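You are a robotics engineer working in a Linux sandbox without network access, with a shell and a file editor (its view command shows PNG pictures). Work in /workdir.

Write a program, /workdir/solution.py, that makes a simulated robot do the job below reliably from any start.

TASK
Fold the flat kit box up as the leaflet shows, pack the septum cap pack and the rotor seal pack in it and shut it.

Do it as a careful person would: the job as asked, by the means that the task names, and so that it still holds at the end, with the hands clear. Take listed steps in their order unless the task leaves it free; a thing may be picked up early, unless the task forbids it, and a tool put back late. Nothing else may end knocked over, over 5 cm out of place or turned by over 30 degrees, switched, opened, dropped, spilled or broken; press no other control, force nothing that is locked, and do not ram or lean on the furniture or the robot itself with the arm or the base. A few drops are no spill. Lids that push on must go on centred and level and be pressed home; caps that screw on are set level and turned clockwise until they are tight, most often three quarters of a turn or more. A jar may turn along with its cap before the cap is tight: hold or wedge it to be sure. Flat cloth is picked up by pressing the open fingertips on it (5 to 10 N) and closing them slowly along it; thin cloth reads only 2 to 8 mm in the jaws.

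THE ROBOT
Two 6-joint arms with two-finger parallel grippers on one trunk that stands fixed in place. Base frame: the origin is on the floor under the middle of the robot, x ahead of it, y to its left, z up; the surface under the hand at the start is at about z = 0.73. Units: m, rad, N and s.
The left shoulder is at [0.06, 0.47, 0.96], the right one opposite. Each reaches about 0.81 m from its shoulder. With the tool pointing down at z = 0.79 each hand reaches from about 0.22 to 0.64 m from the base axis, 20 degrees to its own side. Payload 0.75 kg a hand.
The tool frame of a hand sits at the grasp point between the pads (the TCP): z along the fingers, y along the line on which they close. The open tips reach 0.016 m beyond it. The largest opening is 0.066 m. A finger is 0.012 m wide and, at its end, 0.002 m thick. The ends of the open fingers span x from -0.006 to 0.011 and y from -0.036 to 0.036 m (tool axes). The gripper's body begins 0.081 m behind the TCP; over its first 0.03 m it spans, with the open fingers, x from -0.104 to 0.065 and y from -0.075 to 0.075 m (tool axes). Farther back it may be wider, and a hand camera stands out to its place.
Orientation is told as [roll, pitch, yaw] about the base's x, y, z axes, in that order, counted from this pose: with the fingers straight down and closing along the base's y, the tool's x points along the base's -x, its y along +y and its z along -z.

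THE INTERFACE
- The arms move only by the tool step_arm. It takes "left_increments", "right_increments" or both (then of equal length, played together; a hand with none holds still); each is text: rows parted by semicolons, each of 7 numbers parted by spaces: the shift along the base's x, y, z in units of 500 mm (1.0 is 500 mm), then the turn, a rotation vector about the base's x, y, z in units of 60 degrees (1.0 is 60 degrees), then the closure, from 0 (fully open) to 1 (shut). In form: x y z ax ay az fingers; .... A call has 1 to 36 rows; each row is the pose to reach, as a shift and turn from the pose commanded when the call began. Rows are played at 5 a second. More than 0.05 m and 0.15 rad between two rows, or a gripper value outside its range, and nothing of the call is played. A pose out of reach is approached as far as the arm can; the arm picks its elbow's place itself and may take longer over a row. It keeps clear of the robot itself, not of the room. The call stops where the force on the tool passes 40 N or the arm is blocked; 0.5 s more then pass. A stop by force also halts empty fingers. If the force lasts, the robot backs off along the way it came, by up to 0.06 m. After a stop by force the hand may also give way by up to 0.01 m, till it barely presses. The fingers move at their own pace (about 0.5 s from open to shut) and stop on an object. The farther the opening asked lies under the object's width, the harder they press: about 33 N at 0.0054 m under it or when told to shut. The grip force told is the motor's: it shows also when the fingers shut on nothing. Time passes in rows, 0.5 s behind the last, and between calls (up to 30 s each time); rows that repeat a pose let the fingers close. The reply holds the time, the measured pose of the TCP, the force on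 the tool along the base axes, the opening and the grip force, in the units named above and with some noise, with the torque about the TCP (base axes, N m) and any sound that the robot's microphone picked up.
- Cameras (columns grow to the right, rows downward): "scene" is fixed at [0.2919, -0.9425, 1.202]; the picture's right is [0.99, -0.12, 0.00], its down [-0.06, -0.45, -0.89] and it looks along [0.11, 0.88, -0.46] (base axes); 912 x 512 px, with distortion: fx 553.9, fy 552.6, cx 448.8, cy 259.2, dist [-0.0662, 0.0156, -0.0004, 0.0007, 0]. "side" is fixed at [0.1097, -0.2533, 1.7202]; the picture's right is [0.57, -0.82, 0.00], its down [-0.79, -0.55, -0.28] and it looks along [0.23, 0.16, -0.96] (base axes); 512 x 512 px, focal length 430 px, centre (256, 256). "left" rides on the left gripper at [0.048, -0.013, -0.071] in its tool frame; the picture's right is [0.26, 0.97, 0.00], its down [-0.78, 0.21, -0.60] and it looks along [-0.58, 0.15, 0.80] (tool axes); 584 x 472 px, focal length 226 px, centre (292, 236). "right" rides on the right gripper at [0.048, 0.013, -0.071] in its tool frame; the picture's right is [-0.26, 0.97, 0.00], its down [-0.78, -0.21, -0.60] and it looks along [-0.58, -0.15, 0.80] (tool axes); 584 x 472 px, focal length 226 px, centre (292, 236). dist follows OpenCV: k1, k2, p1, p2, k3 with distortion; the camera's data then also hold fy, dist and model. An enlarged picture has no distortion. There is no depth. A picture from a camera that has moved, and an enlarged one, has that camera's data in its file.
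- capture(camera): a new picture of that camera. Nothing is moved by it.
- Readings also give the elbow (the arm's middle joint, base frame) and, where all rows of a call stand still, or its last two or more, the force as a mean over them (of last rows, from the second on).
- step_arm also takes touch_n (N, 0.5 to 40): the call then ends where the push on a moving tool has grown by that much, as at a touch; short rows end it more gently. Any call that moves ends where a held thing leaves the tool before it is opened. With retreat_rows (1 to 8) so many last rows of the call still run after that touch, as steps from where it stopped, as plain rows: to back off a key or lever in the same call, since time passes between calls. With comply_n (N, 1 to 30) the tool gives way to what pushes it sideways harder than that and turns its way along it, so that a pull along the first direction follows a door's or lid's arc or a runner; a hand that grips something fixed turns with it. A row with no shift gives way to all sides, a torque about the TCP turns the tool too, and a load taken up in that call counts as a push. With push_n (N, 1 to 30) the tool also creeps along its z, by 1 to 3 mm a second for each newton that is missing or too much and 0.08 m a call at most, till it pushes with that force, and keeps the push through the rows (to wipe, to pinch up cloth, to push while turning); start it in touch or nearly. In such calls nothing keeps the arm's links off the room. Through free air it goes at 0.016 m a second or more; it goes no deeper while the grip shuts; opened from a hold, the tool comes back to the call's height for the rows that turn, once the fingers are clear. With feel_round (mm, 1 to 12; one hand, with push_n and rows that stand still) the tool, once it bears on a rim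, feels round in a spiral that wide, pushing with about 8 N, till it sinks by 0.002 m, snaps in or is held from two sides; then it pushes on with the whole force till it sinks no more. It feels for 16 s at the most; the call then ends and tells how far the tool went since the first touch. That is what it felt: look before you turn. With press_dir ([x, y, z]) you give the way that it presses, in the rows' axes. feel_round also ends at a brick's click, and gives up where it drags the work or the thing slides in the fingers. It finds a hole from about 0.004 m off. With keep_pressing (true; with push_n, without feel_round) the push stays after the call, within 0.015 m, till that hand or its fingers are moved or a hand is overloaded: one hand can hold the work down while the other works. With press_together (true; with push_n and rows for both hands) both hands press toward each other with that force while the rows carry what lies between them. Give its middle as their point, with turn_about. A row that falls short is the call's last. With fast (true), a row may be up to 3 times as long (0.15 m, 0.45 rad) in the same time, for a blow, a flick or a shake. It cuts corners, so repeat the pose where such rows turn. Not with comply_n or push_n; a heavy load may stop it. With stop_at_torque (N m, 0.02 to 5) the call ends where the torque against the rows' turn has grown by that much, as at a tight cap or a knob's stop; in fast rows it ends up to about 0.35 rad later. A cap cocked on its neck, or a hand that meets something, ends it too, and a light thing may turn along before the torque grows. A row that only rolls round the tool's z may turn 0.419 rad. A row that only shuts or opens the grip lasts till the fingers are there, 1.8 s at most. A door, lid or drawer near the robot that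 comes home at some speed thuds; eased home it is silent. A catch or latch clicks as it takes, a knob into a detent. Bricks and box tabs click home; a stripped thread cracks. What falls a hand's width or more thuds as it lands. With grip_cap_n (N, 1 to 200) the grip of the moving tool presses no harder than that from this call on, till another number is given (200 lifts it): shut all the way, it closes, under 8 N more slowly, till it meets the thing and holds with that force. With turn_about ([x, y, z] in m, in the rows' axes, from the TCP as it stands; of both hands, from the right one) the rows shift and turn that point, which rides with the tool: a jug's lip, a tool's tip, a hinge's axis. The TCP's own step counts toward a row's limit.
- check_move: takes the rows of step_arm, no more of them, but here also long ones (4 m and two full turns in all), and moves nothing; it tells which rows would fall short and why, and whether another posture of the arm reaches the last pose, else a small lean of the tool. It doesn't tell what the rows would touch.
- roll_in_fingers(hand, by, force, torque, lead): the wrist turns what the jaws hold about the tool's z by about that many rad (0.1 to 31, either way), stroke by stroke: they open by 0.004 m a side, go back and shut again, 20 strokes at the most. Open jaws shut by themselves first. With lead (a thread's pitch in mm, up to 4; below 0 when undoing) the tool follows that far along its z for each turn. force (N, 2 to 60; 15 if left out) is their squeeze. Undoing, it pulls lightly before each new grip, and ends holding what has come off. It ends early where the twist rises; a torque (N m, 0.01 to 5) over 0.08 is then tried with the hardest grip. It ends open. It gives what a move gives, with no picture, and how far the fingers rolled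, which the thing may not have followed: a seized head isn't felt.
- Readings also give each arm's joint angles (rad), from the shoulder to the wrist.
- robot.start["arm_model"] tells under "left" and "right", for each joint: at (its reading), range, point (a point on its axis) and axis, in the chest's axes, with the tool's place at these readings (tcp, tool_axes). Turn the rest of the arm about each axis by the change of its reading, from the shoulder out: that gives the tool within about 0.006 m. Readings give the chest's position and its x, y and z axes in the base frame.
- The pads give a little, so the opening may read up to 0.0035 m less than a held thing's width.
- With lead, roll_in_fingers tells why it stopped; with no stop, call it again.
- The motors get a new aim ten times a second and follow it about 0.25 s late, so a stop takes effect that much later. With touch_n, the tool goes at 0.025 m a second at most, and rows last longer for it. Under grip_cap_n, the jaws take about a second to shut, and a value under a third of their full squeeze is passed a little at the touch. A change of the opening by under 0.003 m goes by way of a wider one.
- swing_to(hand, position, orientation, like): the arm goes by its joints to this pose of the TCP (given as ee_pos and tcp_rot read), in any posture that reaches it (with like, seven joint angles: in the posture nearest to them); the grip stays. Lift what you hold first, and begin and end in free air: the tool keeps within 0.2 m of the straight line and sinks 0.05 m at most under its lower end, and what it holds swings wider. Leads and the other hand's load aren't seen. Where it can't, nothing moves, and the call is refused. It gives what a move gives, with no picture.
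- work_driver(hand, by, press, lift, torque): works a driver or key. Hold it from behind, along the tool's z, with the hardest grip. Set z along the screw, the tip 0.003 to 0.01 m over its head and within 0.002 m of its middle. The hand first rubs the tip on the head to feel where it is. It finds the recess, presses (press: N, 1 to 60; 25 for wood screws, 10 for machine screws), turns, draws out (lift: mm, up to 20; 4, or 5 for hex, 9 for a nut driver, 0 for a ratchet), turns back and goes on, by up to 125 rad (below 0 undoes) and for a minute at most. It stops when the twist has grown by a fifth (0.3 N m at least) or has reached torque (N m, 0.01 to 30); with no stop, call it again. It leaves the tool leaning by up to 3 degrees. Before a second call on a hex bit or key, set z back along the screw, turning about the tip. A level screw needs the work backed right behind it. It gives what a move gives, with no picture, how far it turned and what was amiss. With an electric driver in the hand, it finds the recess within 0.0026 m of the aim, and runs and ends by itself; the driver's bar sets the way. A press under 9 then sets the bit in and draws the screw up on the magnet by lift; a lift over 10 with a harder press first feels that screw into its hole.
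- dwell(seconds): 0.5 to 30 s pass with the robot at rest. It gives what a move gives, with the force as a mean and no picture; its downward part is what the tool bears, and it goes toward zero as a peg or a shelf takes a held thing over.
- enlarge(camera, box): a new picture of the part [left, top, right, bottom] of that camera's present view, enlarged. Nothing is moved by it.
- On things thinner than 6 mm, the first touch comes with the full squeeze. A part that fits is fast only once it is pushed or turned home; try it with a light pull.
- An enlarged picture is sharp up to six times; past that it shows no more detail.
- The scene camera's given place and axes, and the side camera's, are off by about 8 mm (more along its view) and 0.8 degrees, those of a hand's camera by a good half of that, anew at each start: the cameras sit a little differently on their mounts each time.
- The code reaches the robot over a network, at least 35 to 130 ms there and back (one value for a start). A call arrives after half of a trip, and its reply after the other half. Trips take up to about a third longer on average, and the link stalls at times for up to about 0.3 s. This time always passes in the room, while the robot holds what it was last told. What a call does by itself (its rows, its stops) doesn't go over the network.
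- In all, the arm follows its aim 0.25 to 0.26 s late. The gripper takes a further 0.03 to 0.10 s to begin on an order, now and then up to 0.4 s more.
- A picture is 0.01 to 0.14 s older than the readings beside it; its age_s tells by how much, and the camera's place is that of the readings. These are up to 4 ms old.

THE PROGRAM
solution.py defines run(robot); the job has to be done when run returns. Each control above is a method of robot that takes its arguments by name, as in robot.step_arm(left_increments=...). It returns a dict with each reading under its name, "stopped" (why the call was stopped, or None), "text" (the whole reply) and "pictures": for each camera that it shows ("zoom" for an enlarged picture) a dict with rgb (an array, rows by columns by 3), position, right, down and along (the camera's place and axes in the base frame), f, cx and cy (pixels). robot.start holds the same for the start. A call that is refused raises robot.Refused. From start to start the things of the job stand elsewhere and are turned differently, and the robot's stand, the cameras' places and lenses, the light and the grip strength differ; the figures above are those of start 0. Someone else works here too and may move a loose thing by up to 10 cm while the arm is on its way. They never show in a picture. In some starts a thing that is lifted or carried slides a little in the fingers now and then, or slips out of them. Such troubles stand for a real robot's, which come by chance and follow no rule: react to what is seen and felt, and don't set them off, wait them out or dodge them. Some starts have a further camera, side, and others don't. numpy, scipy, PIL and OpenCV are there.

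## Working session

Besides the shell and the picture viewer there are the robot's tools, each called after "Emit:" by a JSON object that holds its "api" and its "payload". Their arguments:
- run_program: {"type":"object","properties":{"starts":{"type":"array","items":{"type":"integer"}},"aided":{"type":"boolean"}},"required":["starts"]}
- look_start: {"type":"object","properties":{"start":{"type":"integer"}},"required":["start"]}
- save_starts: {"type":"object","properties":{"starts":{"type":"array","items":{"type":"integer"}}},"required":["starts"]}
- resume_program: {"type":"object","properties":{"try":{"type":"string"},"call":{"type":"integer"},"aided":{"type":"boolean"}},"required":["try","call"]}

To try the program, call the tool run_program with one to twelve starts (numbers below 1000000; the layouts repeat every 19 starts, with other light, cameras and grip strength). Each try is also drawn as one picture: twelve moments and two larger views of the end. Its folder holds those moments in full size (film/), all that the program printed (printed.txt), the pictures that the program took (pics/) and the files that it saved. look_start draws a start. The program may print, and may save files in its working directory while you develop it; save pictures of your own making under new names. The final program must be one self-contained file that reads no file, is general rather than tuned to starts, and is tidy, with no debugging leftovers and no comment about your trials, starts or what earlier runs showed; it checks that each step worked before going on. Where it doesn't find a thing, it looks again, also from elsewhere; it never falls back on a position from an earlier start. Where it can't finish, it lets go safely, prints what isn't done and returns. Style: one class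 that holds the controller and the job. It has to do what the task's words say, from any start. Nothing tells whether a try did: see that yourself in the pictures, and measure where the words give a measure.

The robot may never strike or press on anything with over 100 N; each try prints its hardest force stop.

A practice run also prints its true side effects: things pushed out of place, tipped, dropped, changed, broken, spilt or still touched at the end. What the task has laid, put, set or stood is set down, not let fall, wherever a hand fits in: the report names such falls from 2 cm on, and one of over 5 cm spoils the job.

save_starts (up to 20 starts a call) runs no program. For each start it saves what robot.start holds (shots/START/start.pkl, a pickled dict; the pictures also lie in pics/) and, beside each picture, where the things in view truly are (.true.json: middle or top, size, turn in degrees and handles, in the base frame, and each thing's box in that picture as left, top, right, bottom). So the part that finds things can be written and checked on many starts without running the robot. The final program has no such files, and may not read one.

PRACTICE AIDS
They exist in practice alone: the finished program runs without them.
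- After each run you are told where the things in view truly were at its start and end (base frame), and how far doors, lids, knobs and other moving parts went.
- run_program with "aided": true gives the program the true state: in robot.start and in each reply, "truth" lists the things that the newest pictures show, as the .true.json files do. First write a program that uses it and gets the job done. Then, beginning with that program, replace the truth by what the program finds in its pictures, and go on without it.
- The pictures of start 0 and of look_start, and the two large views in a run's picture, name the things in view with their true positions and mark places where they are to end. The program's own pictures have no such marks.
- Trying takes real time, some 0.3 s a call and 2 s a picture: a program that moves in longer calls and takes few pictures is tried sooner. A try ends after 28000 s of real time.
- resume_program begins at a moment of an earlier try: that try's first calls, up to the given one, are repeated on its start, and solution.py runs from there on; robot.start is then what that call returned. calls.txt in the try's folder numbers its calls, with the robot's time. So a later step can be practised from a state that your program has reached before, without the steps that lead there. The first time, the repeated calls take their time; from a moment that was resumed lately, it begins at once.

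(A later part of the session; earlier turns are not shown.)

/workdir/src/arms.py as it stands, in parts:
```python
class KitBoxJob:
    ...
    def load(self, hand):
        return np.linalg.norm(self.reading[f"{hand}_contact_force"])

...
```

```bash
cd /workdir; f(){ sed 's/dR\[[^]]*\]//g' | cut -c1-190; }; echo == 3; grep -n "carry\|draw_nearer\|septum" runs/060_start3/trace.txt | head -24 | f; echo == 6; sed -n '/survey:/,/far side up/p' runs/060_start6/trace.txt | head -48 | f; grep -B3 "FAIL.*twist_ear" runs/060_start6/trace.txt | f; python - <<'E'
import pickle,glob,numpy as np
np.set_printoptions(precision=0,suppress=True)
for s in (3,6):
  last=None
  for p in sorted(glob.glob(f'runs/060_start{s}/looks/*.pkl')):
    L=pickle.load(open(p,'rb'))
    cur=[(np.round(np.array(L['T'][n]['centre'])*1000).tolist(),L['T'][n]['yaw'],L['T'][n].get('tilt')) for n in('septum cap pack','rotor seal pack') if n in L['T']]
    if cur!=last and len(cur)==2: print(s,L['n'],L['tag'],cur); last=cur
E
```

```text
== 3
23:42 carry/travel l at[93 267 12] e[-1 5 -4]  F5 w65.6/65.6 g0 box[0 0 -1] 
24:43 put_aside/carry l at[93 267  6] e[1 0 0]  F13 w46.7/0.0 g16 box[0 0 -1] 
25:45 put_aside/carry l at[141 256 38] e[0 -3 3]  F13 w46.7/0.0 g16 box[0 0 -1] 
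26:46 put_aside/carry l at[141 256  5] e[1 -3 1]  F12 w46.7/0.0 g16 box[0 0 -1] 
27:47 put_aside/carry l at[141 256 80] e[-1 -1 -1]  F8 w56.8/57.0 g0 box[0 0 -1] 
29:# 52 t=106 move the septum cap pack:  [ 435. -110.   22.]
325:454 carry/travel l at[81 128 12] e[3 2 13]  F25 w65.2/66.0 g0 box[-1 0 -1] lid=26
326:455 pack/carry l at[81 128  6] e[2 -1 -4]  F12 w0.0/0.0 g9 box[-1 0 -1] 
327:456 pack/carry l at[81 128 66] e[1 -2 -8]  F6 w65.9/66.0 g0 box[-1 0 -1] 
329:# 462 t=840 pack the septum cap pack:  [392.  49.   0.]
330:464 carry/travel l at[143 158 12] e[0 0 -9]  F17 w65.6/66.0 g0 box[0 0 -1] 
331:465 pack/carry l at[143 158  6] e[2 1 -3]  F25 w23.0/0.0 g15 box[0 0 -1] 
332:466 pack/carry l at[143 158 66] e[1 1 -1]  F7 w66.0/66.0 g0 box[0 0 -1] 
334:# 472 t=865 pack the septum cap pack:  [392.  49.   0.]
335:474 carry/travel l at[145 160 12] e[0 0 -1]  F4 w66.0/66.0 g0 box[0 0 -1] 
336:475 pack/carry l at[145 160  6] e[1 0 -3]  F21 w23.1/0.0 g12 box[0 0 -1] 
337:476 pack/carry l at[145 160 66] e[1 0 0]  F6 w66.0/66.0 g0 box[0 0 -1] 
339:# 482 t=889 pack the septum cap pack:  [392.  49.   0.]
340:484 carry/travel l at[146 160 12] e[-2 -1 0]  F7 w66.0/66.0 g0 box[0 0 -1] 
341:485 pack/carry l at[146 160  6] e[2 0 -3]  F20 w22.8/0.0 g16 box[0 0 -1] 
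342:486 pack/carry l at[146 160 66] e[1 1 2]  F7 w66.0/66.0 g0 box[0 0 -1] 
344:# 492 t=914 pack the septum cap pack:  [392.  49.   0.]
345:494 carry/travel l at[147 161 12] e[2 0 1]  F6 w66.0/66.0 g0 box[0 0 -1] 
346:495 pack/carry l at[147 161  6] e[1 0 -4]  F23 w23.2/0.0 g16 box[0 0 -1] 
== 6
# 41 t=76 survey:  [ 450. -219.    8.]
42 carry/travel l at[-33 328 12] e[0 1 0]  F5 w66.1/66.1 g0 box[0 0 -1] 
43 put_aside/carry l at[-33 328  6] e[-2 1 -2]  F12 w47.2/0.0 g13 box[0 0 -1] 
44 put_aside/carry l at[76 392 38] e[-1 -1 0]  F14 w47.2/0.0 g12 box[0 0 -1] 
45 put_aside/carry l at[76 392  5] e[2 -1 0]  F10 w47.2/0.0 g13 box[0 0 -1] 
46 put_aside/carry l at[76 392 80] e[0 1 1]  F7 w57.2/57.0 g0 box[0 0 -1] 
47 l at[13 154 118] e[3 -3 0]  F21 w66.0/66.0 g0 r at[-13 -114 116] e[4 1 0]  F2 w65.9/65.9 g0 box[0 0 -1] 
# 51 t=99 move the septum cap pack:  [ 450. -219.    8.]
52 draw_nearer/travel l at[150 224 34] e[1 3 -1]  F4 w20.2/20.0 g0 box[0 0 -1] 
53 carry/draw_nearer l at[150 224 25] e[1 0 -2]  F13 w20.2/20.0 g0 box[0 0 -1] 
54 draw_nearer/drag l at[65 323 25] e[-3 3 0]  F12 w20.2/20.0 g0 box[0 0 -1] 
55 draw_nearer/drag l at[63 326 95] e[-1 -3 0]  F8 w20.2/20.0 g0 box[0 0 -1] 
56 l at[13 154 118] e[-1 -1 1]  F20 w65.5/66.0 g0 r at[-13 -114 116] e[3 1 -1]  F2 w65.9/65.9 g0 box[0 0 -1] 
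# 60 t=112 move the rotor seal pack:  [ 450. -219.    8.]
61 carry/travel l at[60 326 12] e[2 -4 12]  F28 w66.2/66.0 g1 box[0 0 -1] 
62 put_aside/carry l at[72 323 25] e[0 0 0]  F19 w42.1/42.1 g0 box[0 0 -1] 
#    FAIL row 2 (left hand):  41 N (th <lambda>/put_aside/carry
71 l at[13 154 118] e[1 -1 0]  F3 w65.9/66.0 g0 r at[-13 -114 116] e[1 1 1]  F11 w65.9/66.0 g0 box[0 0 -1] 
# 75 t=137 move the rotor seal pack:  [ 450. -219.    8.]
76 carry/travel l at[60 318 12] e[2 0 12]  F27 w65.9/66.0 g0 box[0 0 -1] 
77 put_aside/carry l at[60 318  6] e[19 0 18]  F30 w0.2/0.0 g23 box[0 0 -1] 
78 put_aside/carry l at[60 318 66] e[-1 -1 -13]  F13 w66.0/66.0 g0 box[0 0 -1] 
79 l at[13 154 118] e[ 0  1 -17]  F28 w66.0/66.0 g0 r at[-13 -114 116] e[3 0 0]  F4 w65.9/66.0 g0 box[0 0 -1] 
# 83 t=154 move the rotor seal pack:  [ 450. -219.    8.]
84 carry/travel l at[54 274 12] e[-3  2 -11]  F17 w66.0/66.0 g0 box[0 0 -1] 
85 put_aside/carry l at[54 274  6] e[-1 0 -5]  F6 w40.6/0.0 g15 box[0 0 -1] 
86 put_aside/carry l at[190 376 38] e[0 1 -6]  F10 w40.6/0.0 g16 box[0 0 -1] 
87 put_aside/carry l at[190 376  5] e[3 0 -1]  F8 w40.6/0.0 g15 box[0 0 -1] 
88 put_aside/carry l at[190 376 80] e[1 -2 5]  F8 w50.7/51.0 g0 box[0 0 -1] 
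89 l at[13 154 118] e[-2 0 -2]  F27 w65.7/66.0 g0 r at[-13 -114 116] e[3 1 0]  F2 w65.9/66.0 g0 box[0 0 -1] 
# 93 t=178 move the rotor seal pack:  [ 450. -219.    8.]
94 slide_box/travel l at[ 0 140 15] e[2 -4 6]  F13 w19.4/20.0 g0 box[0 0 -1] 
95 bring_box/slide_box l at[ 0 140  6] e[-1 1 0]  F22 w19.4/20.0 g0 box[-1 1 0] 
96 slide_box/travel r at[ 0 -170  15] e[-4 0 0]  F8 w20.0/20.0 g0 box[-1 1 0] 
97 bring_box/slide_box r at[ 0 -170  6] e[5 -2 -1]  F18 w20.0/20.0 g1 box[-1 1 0] 
98 slide_box/drag l at[-54 299  6] e[-4 5 0]  F11 w19.3/20.0 g0 r at[-97 -8  6] e[11 -11  1]  F10 w19.6/20.0 g0 box[-61 141  0] 
99 slide_box/drag l at[-56 303  6] e[0 0 0]  F5 w19.2/19.2 g0 r at[-90 -19  6] e[0 0 0]  F7 w20.0/20.0 g0 box[-60 140  0] 
#    FAIL row 2 (left hand):  40 N (th fold_side/bring_box/slide_box/drag
108 l at[13 154 118] e[-2 -1 -1]  F9 w66.1/66.0 g0 r at[-13 -114 116] e[0 0 0]  F10 w66.0/66.0 g0 box[-57 138  0] 
# 112 t=208 far side up:  [374. -90.   1.]
258 hold/travel r at[ 0 -100  16] e[4 0 4]  F9 w65.5/66.0 g0 box[0 0 0] 
259 fold_ear/hold r at[ 0 -100  7] e[3 0 1]  F38 w65.8/66.0 g2 box[0 0 -1] 
260 twist_ear/travel l at[ 3 100 10] e[0 0 0]  F2 w65.8/65.8 g0 box[1 0 0] 
#    FAIL row 4 (right hand):  50 N (t fold_ear/twist_ear/travel
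3 4 calib [([421.0, 172.0, 742.0], -133.0, 0), ([609.0, 120.0, 741.0], -55.0, 0)]
3 52 move the septum cap pack [([474.0, 178.0, 742.0], 90.0, 0), ([609.0, 120.0, 741.0], -55.0, 0)]
3 462 pack the septum cap pack [([534.0, 208.0, 754.0], 116.0, 90), ([609.0, 120.0, 741.0], -55.0, 0)]
3 472 pack the septum cap pack [([536.0, 210.0, 754.0], 115.0, 90), ([609.0, 120.0, 741.0], -55.0, 0)]
3 482 pack the septum cap pack [([537.0, 210.0, 754.0], 116.0, 90), ([609.0, 120.0, 741.0], -55.0, 0)]
3 492 pack the septum cap pack [([538.0, 211.0, 754.0], 117.0, 90), ([609.0, 120.0, 741.0], -55.0, 0)]
3 502 pack the septum cap pack [([540.0, 211.0, 754.0], 117.0, 90), ([609.0, 120.0, 741.0], -55.0, 0)]
3 512 pack the septum cap pack [([541.0, 211.0, 754.0], 118.0, 90), ([609.0, 120.0, 741.0], -55.0, 0)]
6 4 calib [([371.0, 101.0, 742.0], 8.0, 0), ([567.0, 24.0, 741.0], 174.0, 0)]
6 51 move the septum cap pack [([471.0, 182.0, 742.0], 90.0, 0), ([567.0, 24.0, 741.0], 174.0, 0)]
6 60 move the rotor seal pack [([471.0, 182.0, 742.0], 90.0, 0), ([464.0, 112.0, 741.0], 174.0, 0)]
6 75 move the rotor seal pack [([480.0, 173.0, 742.0], 92.0, 0), ([465.0, 104.0, 741.0], 176.0, 0)]
6 83 move the rotor seal pack [([485.0, 167.0, 742.0], 88.0, 0), ([465.0, 60.0, 741.0], 167.0, 0)]
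6 93 move the rotor seal pack [([485.0, 167.0, 742.0], 88.0, 0), ([584.0, 180.0, 741.0], 1.0, 0)]
6 230 far back ear in [([484.0, 170.0, 742.0], 85.0, 0), ([584.0, 180.0, 741.0], 1.0, 0)]
6 496 pack the septum cap pack [([423.0, 47.0, 745.0], -89.0, 0), ([584.0, 180.0, 741.0], 1.0, 0)]
6 506 pack the rotor seal pack [([422.0, 48.0, 745.0], -89.0, 0), ([357.0, 51.0, 744.0], -90.0, 0)]
6 523 shut the lid [([422.0, 52.0, 745.0], -88.0, 0), ([357.0, 55.0, 744.0], -89.0, 0)]
```

```bash
cd /workdir && ls && wc -l src/*.py dev/*.py && cat src/head.py
```

```text
dev
pics
runs
shots
solution.py
src
start0
tmp
   220 src/arms.py
   180 src/head.py
   471 src/steps.py
   123 dev/aid.py
    84 dev/box.py
    21 dev/cal1.py
    33 dev/cal2.py
    14 dev/crstat.py
    99 dev/ctl.py
    34 dev/dry.py
    33 dev/exp.py
     5 dev/id1.py
    26 dev/id2.py
    15 dev/id3.py
   176 dev/job.py
   138 dev/lib.py
     9 dev/loc.py
    11 dev/logs.py
    12 dev/mont.py
     7 dev/qe.py
     8 dev/showlook.py
   141 dev/sim.py
     4 dev/t1.py
     6 dev/t2.py
    10 dev/t3.py
    14 dev/t4.py
     7 dev/t5.py
     3 dev/t6.py
    16 dev/topv.py
    12 dev/topv2.py
  1932 total
"""Folds the flat kit box, packs it and shuts it.

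Lengths are in mm, angles in degrees (joints in rad), forces in N. The world frame is the
robot's base frame with z counted from the table. The box frame lies in the middle of the box's
floor, with x toward the far side wall and y toward the front wall. A "way" is a dict with any
of: p (middle of the fingertips), R (tool axes), gap (opening), force (wrench that the hand is
to exert), speed (mm/s) and rows (least duration).
"""
from functools import partial
from itertools import permutations

import cv2
import numpy as np
from scipy import ndimage
from scipy.optimize import least_squares
from scipy.spatial.transform import Rotation

HANDS = ("left", "right")
TABLE = np.array([0.0, 0.0, 730.0])
UP = np.array([0.0, 0.0, 1.0])

# The arms.
SIDE = {"left": 1, "right": -1}
SHOULDER = {hand: np.array([60.0, 470.0 * SIDE[hand], 230.0]) for hand in HANDS}
UPPER_ARM, FOREARM, ELBOW_OFFSET = np.hypot(300, 60), 300.0, np.arctan2(60, 300)
TIP = np.array([2.5, 0.0, 16.0])                    # fingertips from the TCP
WRIST_TO_TIP = TIP + [0, 0, 199.7]
TOOL_DOWN = np.diag([-1.0, 1.0, -1.0])
LOWEST = np.array([-3.0, -1.76, 0.4, -3.0, 0.25, -3.0])
HIGHEST = np.array([3.0, 1.17, 3.05, 3.0, 2.15, 3.0])
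STIFFNESS = np.array([43, 265, 227, 78, 37, 10.4]) * 1000.0     # N mm / rad
DEAD_BAND = np.array([2, 11, 10, 4, 6, 4]) / 1000.0             # rad lost to friction
OPEN, GAP_STEP = 66.0, 3.25                         # smaller steps would open the jaws first
HAND_HULL = np.array([(x, side * y, -z) for side in (1, -1) for x, y, z in (
    (25, 75, 88), (-25, 75, 88), (25, 75, 125), (-25, 75, 125), (65, 28, 85), (-110, 23, 113))])
PLATFORM_X, PLATFORM_Z = 196.0, 120.0               # the robot's own stand, with a margin
# Likely size of an arm's errors: joint zeros, camera shift and turn, shoulder shift and tilt.
ARM_ERRORS = np.r_[0.03, 0.012, 0.012, [0.05] * 3, [4.0] * 3, [0.008] * 3, [5.0] * 3, [0.008] * 2]

# The blank: for each panel its parent, a point of its hinge, its outward way and its outline.
CARD = 3.0


def mirrored(half):
    return half + [(-x, y) for x, y in half[::-1]]


PANELS = {
    "floor": (None, (0, 0), (0, 0), mirrored([(81.5, -71.7), (81.5, 71.6)])),
    "front wall": ("floor", (0, 71.6), (0, 1), mirrored([(81.5, 71.6), (83, 78), (83, 119.8)])),
    "wall top": ("front wall", (0, 119.8), (0, 1), mirrored([(78.5, 119.8), (78.5, 126.3)])),
    "inner wall": ("wall top", (0, 126.3), (0, 1), mirrored(
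        [(78.5, 126.3), (76, 173), (63, 173), (60.5, 176), (29, 176), (27, 173)])),
    "back wall": ("floor", (0, -71.7), (0, -1), mirrored([(81, -119.5), (81, -71.7)])),
    "lid": ("back wall", (0, -119.5), (0, -1), mirrored([(77, -252.4), (77, -119.5)])),
    "flap": ("lid", (0, -252.4), (0, -1), mirrored([(60, -291), (71.5, -252.4)])),
}
for end, sign in (("far", 1), ("near", -1)):
    for part, parent, hinge, outward, outline in (
        ("side", "floor", (81.5, -32), (1, 0),
         [(81.5, -68.2), (129.3, -68.2), (129.3, 68.2), (81.5, 68.2)]),
        ("front ear", f"{end} side", (106, 68.2), (0, 1),
         [(84.5, 68.2), (127.5, 68.2), (127.5, 108.5), (118, 128), (84.5, 128)]),
        ("back ear", f"{end} side", (106, -68.2), (0, -1),
         [(84.5, -123), (117.5, -123), (127.5, -103), (127.5, -68.2), (84.5, -68.2)]),
        ("wing", "lid", (76.7, -200), (1, 0),
         [(76.7, -245), (116, -230), (116, -169), (108, -153), (100, -141.5), (91, -132),
          (83, -126.5), (76.7, -126)]),
    ):
        PANELS[f"{end} {part}"] = (parent, (sign * hinge[0], hinge[1]),
                                   (sign * outward[0], outward[1]),
                                   [(sign * x, y) for x, y in outline][::sign])
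# From hinge to free edge, for the panels that have to be raised off the table.
WIDTH = {"far side": 47.8, "near side": 47.8, "far wing": 39.3, "near wing": 39.3,
         "flap": 38.6, "inner wall": 46.7}

# The packs: length, width and height, and their places in the box.
PACKS = {"septum cap pack": (90, 48, 24), "rotor seal pack": (78, 42, 22)}
PACK_PLACE = {"septum cap pack": 30.0, "rotor seal pack": -32.0}


def sin(angle):
    return np.sin(np.radians(angle))


def cos(angle):
    return np.cos(np.radians(angle))


def wrapped(angle, period=360.0):
    return (angle + period / 2) % period - period / 2


def rotation(vector):
    return Rotation.from_rotvec(vector).as_matrix()


def rotation_vector(matrix):
    return Rotation.from_matrix(matrix).as_rotvec()


def about_z(rad):
    c, s = np.cos(rad), np.sin(rad)
    return np.array([[c, -s, 0], [s, c, 0], [0, 0, 1]])


def about_y(rad):
    c, s = np.cos(rad), np.sin(rad)
    return np.array([[c, 0, s], [0, 1, 0], [-s, 0, c]])


def yawed(angle):
    return about_z(np.radians(angle))


def placed(frame, points):
    """Points of a frame (x, y, yaw) on the table, in the world."""
    return np.asarray(points, float) @ yawed(frame[2]).T + [frame[0], frame[1], 0]


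def carried(way, frame, goal):
    """The way as it is once the frame has gone to the goal and taken it along."""
    turn = yawed(goal[2] - frame[2])
    return dict(way, p=turn @ (way["p"] - [*frame[:2], 0]) + [*goal[:2], 0], R=turn @ way["R"])


def between(keys, step):
    """Tuples of values from key to key, at most a step apart."""
    keys = np.array(keys, float)
    values = [keys[0]]
    for a, b in zip(keys, keys[1:]):
        values += list(np.linspace(a, b, int(np.ceil(np.abs(b - a).max() / step)) + 1)[1:])
    return values


def free_edge(width, angle):
    """Lower corner of a raised panel's free edge: distance beyond the hinge, and height."""
    return np.array([width * cos(angle) + CARD / 2 * sin(angle),
                     width * sin(angle) + CARD / 2 * (1 - cos(angle))])


def forward(hand, q, errors=np.zeros(17)):
    """Fingertip place and tool axes at these joint readings."""
    q, turn = q + errors[:6], -SIDE[hand]
    waist = about_z(turn * q[0])
    forearm = waist @ about_y(q[1] + q[2])
    R = forearm @ about_z(turn * q[3]) @ about_y(q[4]) @ about_z(turn * q[5])
    p = (waist @ about_y(q[1] + ELBOW_OFFSET)[:, 2] * UPPER_ARM + forearm[:, 2] * FOREARM
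         + R @ WRIST_TO_TIP)
    tilt = rotation([*errors[15:17], 0])
    return SHOULDER[hand] + errors[12:15] + tilt @ p, tilt @ R


def inverse(hand, p, R, errors):
    """Joint readings for this fingertip place and these tool axes; None if out of reach."""
    tilt, turn = rotation([*errors[15:17], 0]), -SIDE[hand]
    R = tilt.T @ R
    wrist = tilt.T @ (p - errors[12:15] - SHOULDER[hand]) - R @ WRIST_TO_TIP
    c = (wrist @ wrist - UPPER_ARM ** 2 - FOREARM ** 2) / (2 * UPPER_ARM * FOREARM)
    if abs(c) > 1:
        return None
    bend, waist = np.arccos(c), np.arctan2(wrist[1], wrist[0])
    upper = (np.arctan2(np.hypot(*wrist[:2]), wrist[2])
             - np.arctan2(FOREARM * np.sin(bend), UPPER_ARM + FOREARM * c))
    M = (about_z(waist) @ about_y(upper + bend)).T @ R
    return np.array([turn * waist, upper - ELBOW_OFFSET, bend + ELBOW_OFFSET,
                     turn * np.arctan2(M[1, 2], M[0, 2]), np.arccos(np.clip(M[2, 2], -1, 1)),
                     turn * np.arctan2(M[2, 1], -M[2, 0])]) - errors[:6]


def jacobian(hand, q):
    p, R = forward(hand, q)
    moved = [forward(hand, q + step) for step in np.eye(6) * 1e-5]
    return np.array([np.r_[a - p, rotation_vector(b @ R.T)] for a, b in moved]).T / 1e-5


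def sag(q):
    """How far gravity pulls the joints off their aim."""
    upper, fore = np.sin(q[1] + ELBOW_OFFSET), np.sin(q[1] + q[2])
    return np.array([0, 0.018 * upper + 0.009 * fore, 0.003 * fore, 0, 0, 0])
```

```bash
cd /workdir && cat src/arms.py
```

```text
class KitBoxJob:
    """Arm control, vision and the steps of the job. A move that can't go on raises
    RuntimeError; the step that it belongs to then looks again and tries anew."""

    def __init__(self, robot):
        self.robot, self.reading = robot, robot.start
        self.errors = {hand: np.zeros(17) for hand in HANDS}
        self.bias = {hand: np.zeros(6) for hand in HANDS}
        self.drift = {hand: np.zeros(6) for hand in HANDS}    # the way each joint last went
        self.aim, self.sent = {}, {}
        for hand in HANDS:
            self.settle(hand, self.width(hand))
        self.holding = {}                                     # hand -> spot that it presses on
        self.clicks = 0
        self.box = np.zeros(3)                                # x, y, yaw
        self.fold = {name: 0.0 for name in PANELS}            # hinge angles
        self.packs = {}                                       # name -> x, y, yaw
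        self.skim = {}                                        # panel -> roll for the next crease
        self.focus = 0.0                                      # box y of the present work

    # ------------------------------------------------------------------ arm control

    def joints(self, hand):
        return np.delete(np.array(self.reading[f"{hand}_joint angles"], float), 2)

    def tip(self, hand):
        return forward(hand, self.joints(hand), self.errors[hand])

    def tcp(self, hand):
        """The TCP's pose as the robot reads it."""
        R = Rotation.from_euler("xyz", self.reading[f"{hand}_tcp_rot"]).as_matrix() @ TOOL_DOWN
        return np.array(self.reading[f"{hand}_ee_pos"]) * 1000 - TABLE, R

    def width(self, hand):
        return self.reading[f"{hand}_gripper_width"] * 1000

    def grip(self, hand):
        return self.reading[f"{hand}_grip_force"]

    def load(self, hand):
        return np.linalg.norm(self.reading[f"{hand}_contact_force"])

    def miss(self, hand):
        return self.tip(hand)[0] - self.aim[hand]["p"]

    def settle(self, hand, gap):
        """Takes the hand's measured pose as its aim, as the robot does after a stop."""
        p, R = self.tip(hand)
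        self.aim[hand] = dict(p=p, R=R, gap=gap, force=np.zeros(6))
        self.sent[hand] = self.tcp(hand)

    def solve(self, hand, way):
        q = inverse(hand, way["p"], way["R"], self.errors[hand])
        if q is None:
            raise RuntimeError("out of reach")
        return q

    def reaches(self, hand, way):
        q = inverse(hand, way["p"], way["R"], self.errors[hand])
        hull = way["p"] + HAND_HULL @ way["R"].T
        return (q is not None and (q > LOWEST).all() and (q < HIGHEST).all()
                and hull[:, 2].min() > 8
                and not ((hull[:, 0] < PLATFORM_X) & (hull[:, 2] < PLATFORM_Z)).any())

    def rows(self, hand, ways):
        """Commands that take the soft joints through the ways despite sag, friction and load."""
        rows, aim = [], self.aim[hand]
        before = self.solve(hand, aim)
        for way in ways:
            goal = {key: way.get(key, aim[key]) for key in aim}
            if abs(goal["gap"] - aim["gap"]) < GAP_STEP - 0.01:
                goal["gap"] = aim["gap"]
            goal["force"] = np.r_[goal["force"], np.zeros(6)][:6]
            shift, turn = goal["p"] - aim["p"], rotation_vector(goal["R"] @ aim["R"].T)
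            load = goal["force"] - aim["force"]
            count = int(np.ceil(max(way.get("rows", 1), np.linalg.norm(turn) / 0.125,
                                    np.linalg.norm(shift) / (0.2 * way.get("speed", 160)),
                                    np.linalg.norm(load[:3]) / 6.01)))
            for part in np.arange(1, count + 1) / count:
                q = self.solve(hand, dict(p=aim["p"] + shift * part,
                                          R=rotation(turn * part) @ aim["R"]))
                self.drift[hand] = np.clip(self.drift[hand] + (q - before) / 0.002, -1, 1)
                before = q
                band = DEAD_BAND + [0, 0.012 * (np.sin(q[1] + ELBOW_OFFSET) - 0.55), 0, 0, 0, 0]
                order = q + band * self.drift[hand] + self.bias[hand] - sag(q)
                force = aim["force"] + load * part
                if force.any():
                    order += jacobian(hand, q).T @ force / STIFFNESS
                p, R = forward(hand, order)
                rows.append((p - R @ TIP, R, goal["gap"]))
            aim = goal
        self.aim[hand] = aim
        return rows

    def play(self, paths, **options):
        """Plays the ways of one or both hands. False if something slipped from the jaws."""
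        plans = {hand: self.rows(hand, ways) for hand, ways in paths.items()}
        steps, last = [], {hand: self.sent[hand] for hand in plans}
        for i in range(max(map(len, plans.values()))):
            row = {hand: plan[min(i, len(plan) - 1)] for hand, plan in plans.items()}
            change = {hand: (p - last[hand][0], rotation_vector(R @ last[hand][1].T))
                      for hand, (p, R, _) in row.items()}
            count = 1 + int(max(max(np.linalg.norm(shift) / 48, np.linalg.norm(turn) / 0.146)
                                for shift, turn in change.values()))
            for part in np.arange(1, count + 1) / count:
                steps.append({hand: (last[hand][0] + shift * part,
                                     rotation(turn * part) @ last[hand][1], row[hand][2])
                              for hand, (shift, turn) in change.items()})
            last = row
        for first in range(0, len(steps), 36):
            call, texts = steps[first:first + 36], {}
            for hand in plans:
                p0, R0 = self.sent[hand]
                texts[f"{hand}_increments"] = ";".join(
                    " ".join(f"{value:.5f}" for value in (
                        *(p - p0) / 500, *rotation_vector(R @ R0.T) / np.radians(60),
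                        np.clip(1 - gap / OPEN, 0, 1)))
                    for p, R, gap in (step[hand] for step in call))
                self.sent[hand] = call[-1][hand][:2]
            self.reading = self.robot.step_arm(**texts, **options)
            stopped = self.reading["stopped"]
            self.clicks += self.reading["text"].count("click")
            if stopped or "out of reach" in self.reading["text"]:
                for hand in HANDS if stopped else plans:
                    self.settle(hand, self.width(hand))
                    self.holding.pop(hand, None)
                if "held thing" in (stopped or ""):
                    return False
                raise RuntimeError(stopped or "out of reach")
        return True

    def move(self, hand, *ways, **options):
        return self.play({hand: ways}, **options)

    def trim(self, hand):
        """Adds what the joints now fall short of their aim to all further commands."""
        self.bias[hand] = self.bias[hand] + self.solve(hand, self.aim[hand]) - self.joints(hand)

    def insist(self, hand, tolerance=2.5):
        """Pushes on where the card holds the hand back from its aim."""
        for _ in range(2):
            if np.linalg.norm(self.miss(hand)) > tolerance:
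                self.trim(hand)
                self.move(hand, dict(rows=1))

    def route(self, hand, way, height):
        """Ways that lift the hand to a free height, take it across and down to the way."""
        self.holding.pop(hand, None)
        start, goal = (dict(p=np.r_[end["p"][:2], max(end["p"][2], height)], R=end["R"])
                       for end in (self.aim[hand], way))
        ways = [dict(force=np.zeros(6))] if self.aim[hand]["force"].any() else []
        if start["p"][2] > self.aim[hand]["p"][2] + 1:
            ways.append(start)
        a, b = self.solve(hand, start), self.solve(hand, goal)
        for q in np.linspace(a, b, int(np.abs(b - a).max() / 0.1) + 3)[1:]:
            p, R = forward(hand, q, self.errors[hand])
            ways.append(dict(p=np.r_[p[:2], max(p[2], height)], R=R, gap=way["gap"]))
        return ways + [dict(p=way["p"], R=way["R"], speed=120)]

    def travel(self, hand, way, height=90):
        """Goes through free air to just above the way and takes out the joints' lag."""
        self.move(hand, *self.route(hand, dict(way, p=way["p"] + 6 * UP), height))
        self.trim(hand)

    def pad(self, hand, x, y, z, azimuth=0, gap=0, finger=0, roll=0, lean=0, order=None,
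            push=0, pull=0, frame=None, **more):
        """The way that puts a fingertip at x, y of the box, with its lowest corner at z.

        The jaws close along the azimuth; finger is 1 for the one toward it, -1 for the other
        and 0 for their middle. roll raises finger 1, lean tips the hand toward its shoulder.
        The fingertip presses down with push and along the azimuth with pull. order is the
        opening asked for where it is less than the gap that a held thing leaves.
        """
        frame = self.box if frame is None else frame
        out = yawed(frame[2] + azimuth)[:, 0]
        ahead = np.cross(UP, out)
        ahead *= np.sign(ahead @ (placed(frame, [0, 0, 0]) - SHOULDER[hand]))
        across = out * cos(roll) + UP * sin(roll)
        along = (out * sin(roll) - UP * cos(roll)) * cos(lean) + ahead * sin(lean)
        R = np.column_stack([np.cross(across, along), across, along])
        if R[:, 0] @ ahead > 0:
            R = R * [-1, -1, 1]
        arm, force = finger * gap / 2 * across, pull * out - push * UP
        return dict(p=placed(frame, [x, y, z + 6 * abs(R[2, 0])]) - arm, R=R,
                    gap=gap if order is None else order,
                    force=np.r_[force, np.cross(arm, force)], **more)

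    def reachable(self, hand, options):
        """The first of the lists of ways that the hand reaches throughout."""
        for ways in options:
            if all(self.reaches(hand, way) for way in ways):
                return ways
        raise RuntimeError("out of reach")

    def leaning(self, hand, place, keys, leans):
        """place with the first of the leans at which the hand reaches all the keys."""
        for lean in leans:
            if all(self.reaches(hand, place(*key, lean=lean)) for key in keys):
                return partial(place, lean=lean)
        raise RuntimeError("out of reach")

    def hover(self, hand, y):
        """The way above the box's middle line from which the hand's camera overlooks y."""
        frame = [*placed(self.box, [0, y, 0])[:2], 0]
        return self.reachable(hand, (
            [self.pad(hand, x, SIDE[hand] * back, 115, gap=OPEN, lean=lean, frame=frame)]
            for back in (95, 140, 50, 185, 0) for x in (0, -50, 50, 100)
            for lean in (10, 20, 30, 40)))[0]

    def stand_aside(self, hand):
        self.move(hand, *self.route(hand, self.hover(hand, 130 if hand == "left" else -200), 90))

    def hold(self, hand, x, y, leans=(38, 30, 45), z=CARD, force=18, gap=OPEN):
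        """Presses both fingertips on a spot of the box, unless they are there already."""
        if self.holding.get(hand) == (x, y):
            return
        at = self.leaning(hand, partial(self.pad, hand, gap=gap), [(x, y, z), (x, y, 90)], leans)
        self.travel(hand, at(x, y, z + 3))
        self.move(hand, at(x, y, z, speed=30), at(x, y, z, push=force))
        self.holding[hand] = (x, y)
```

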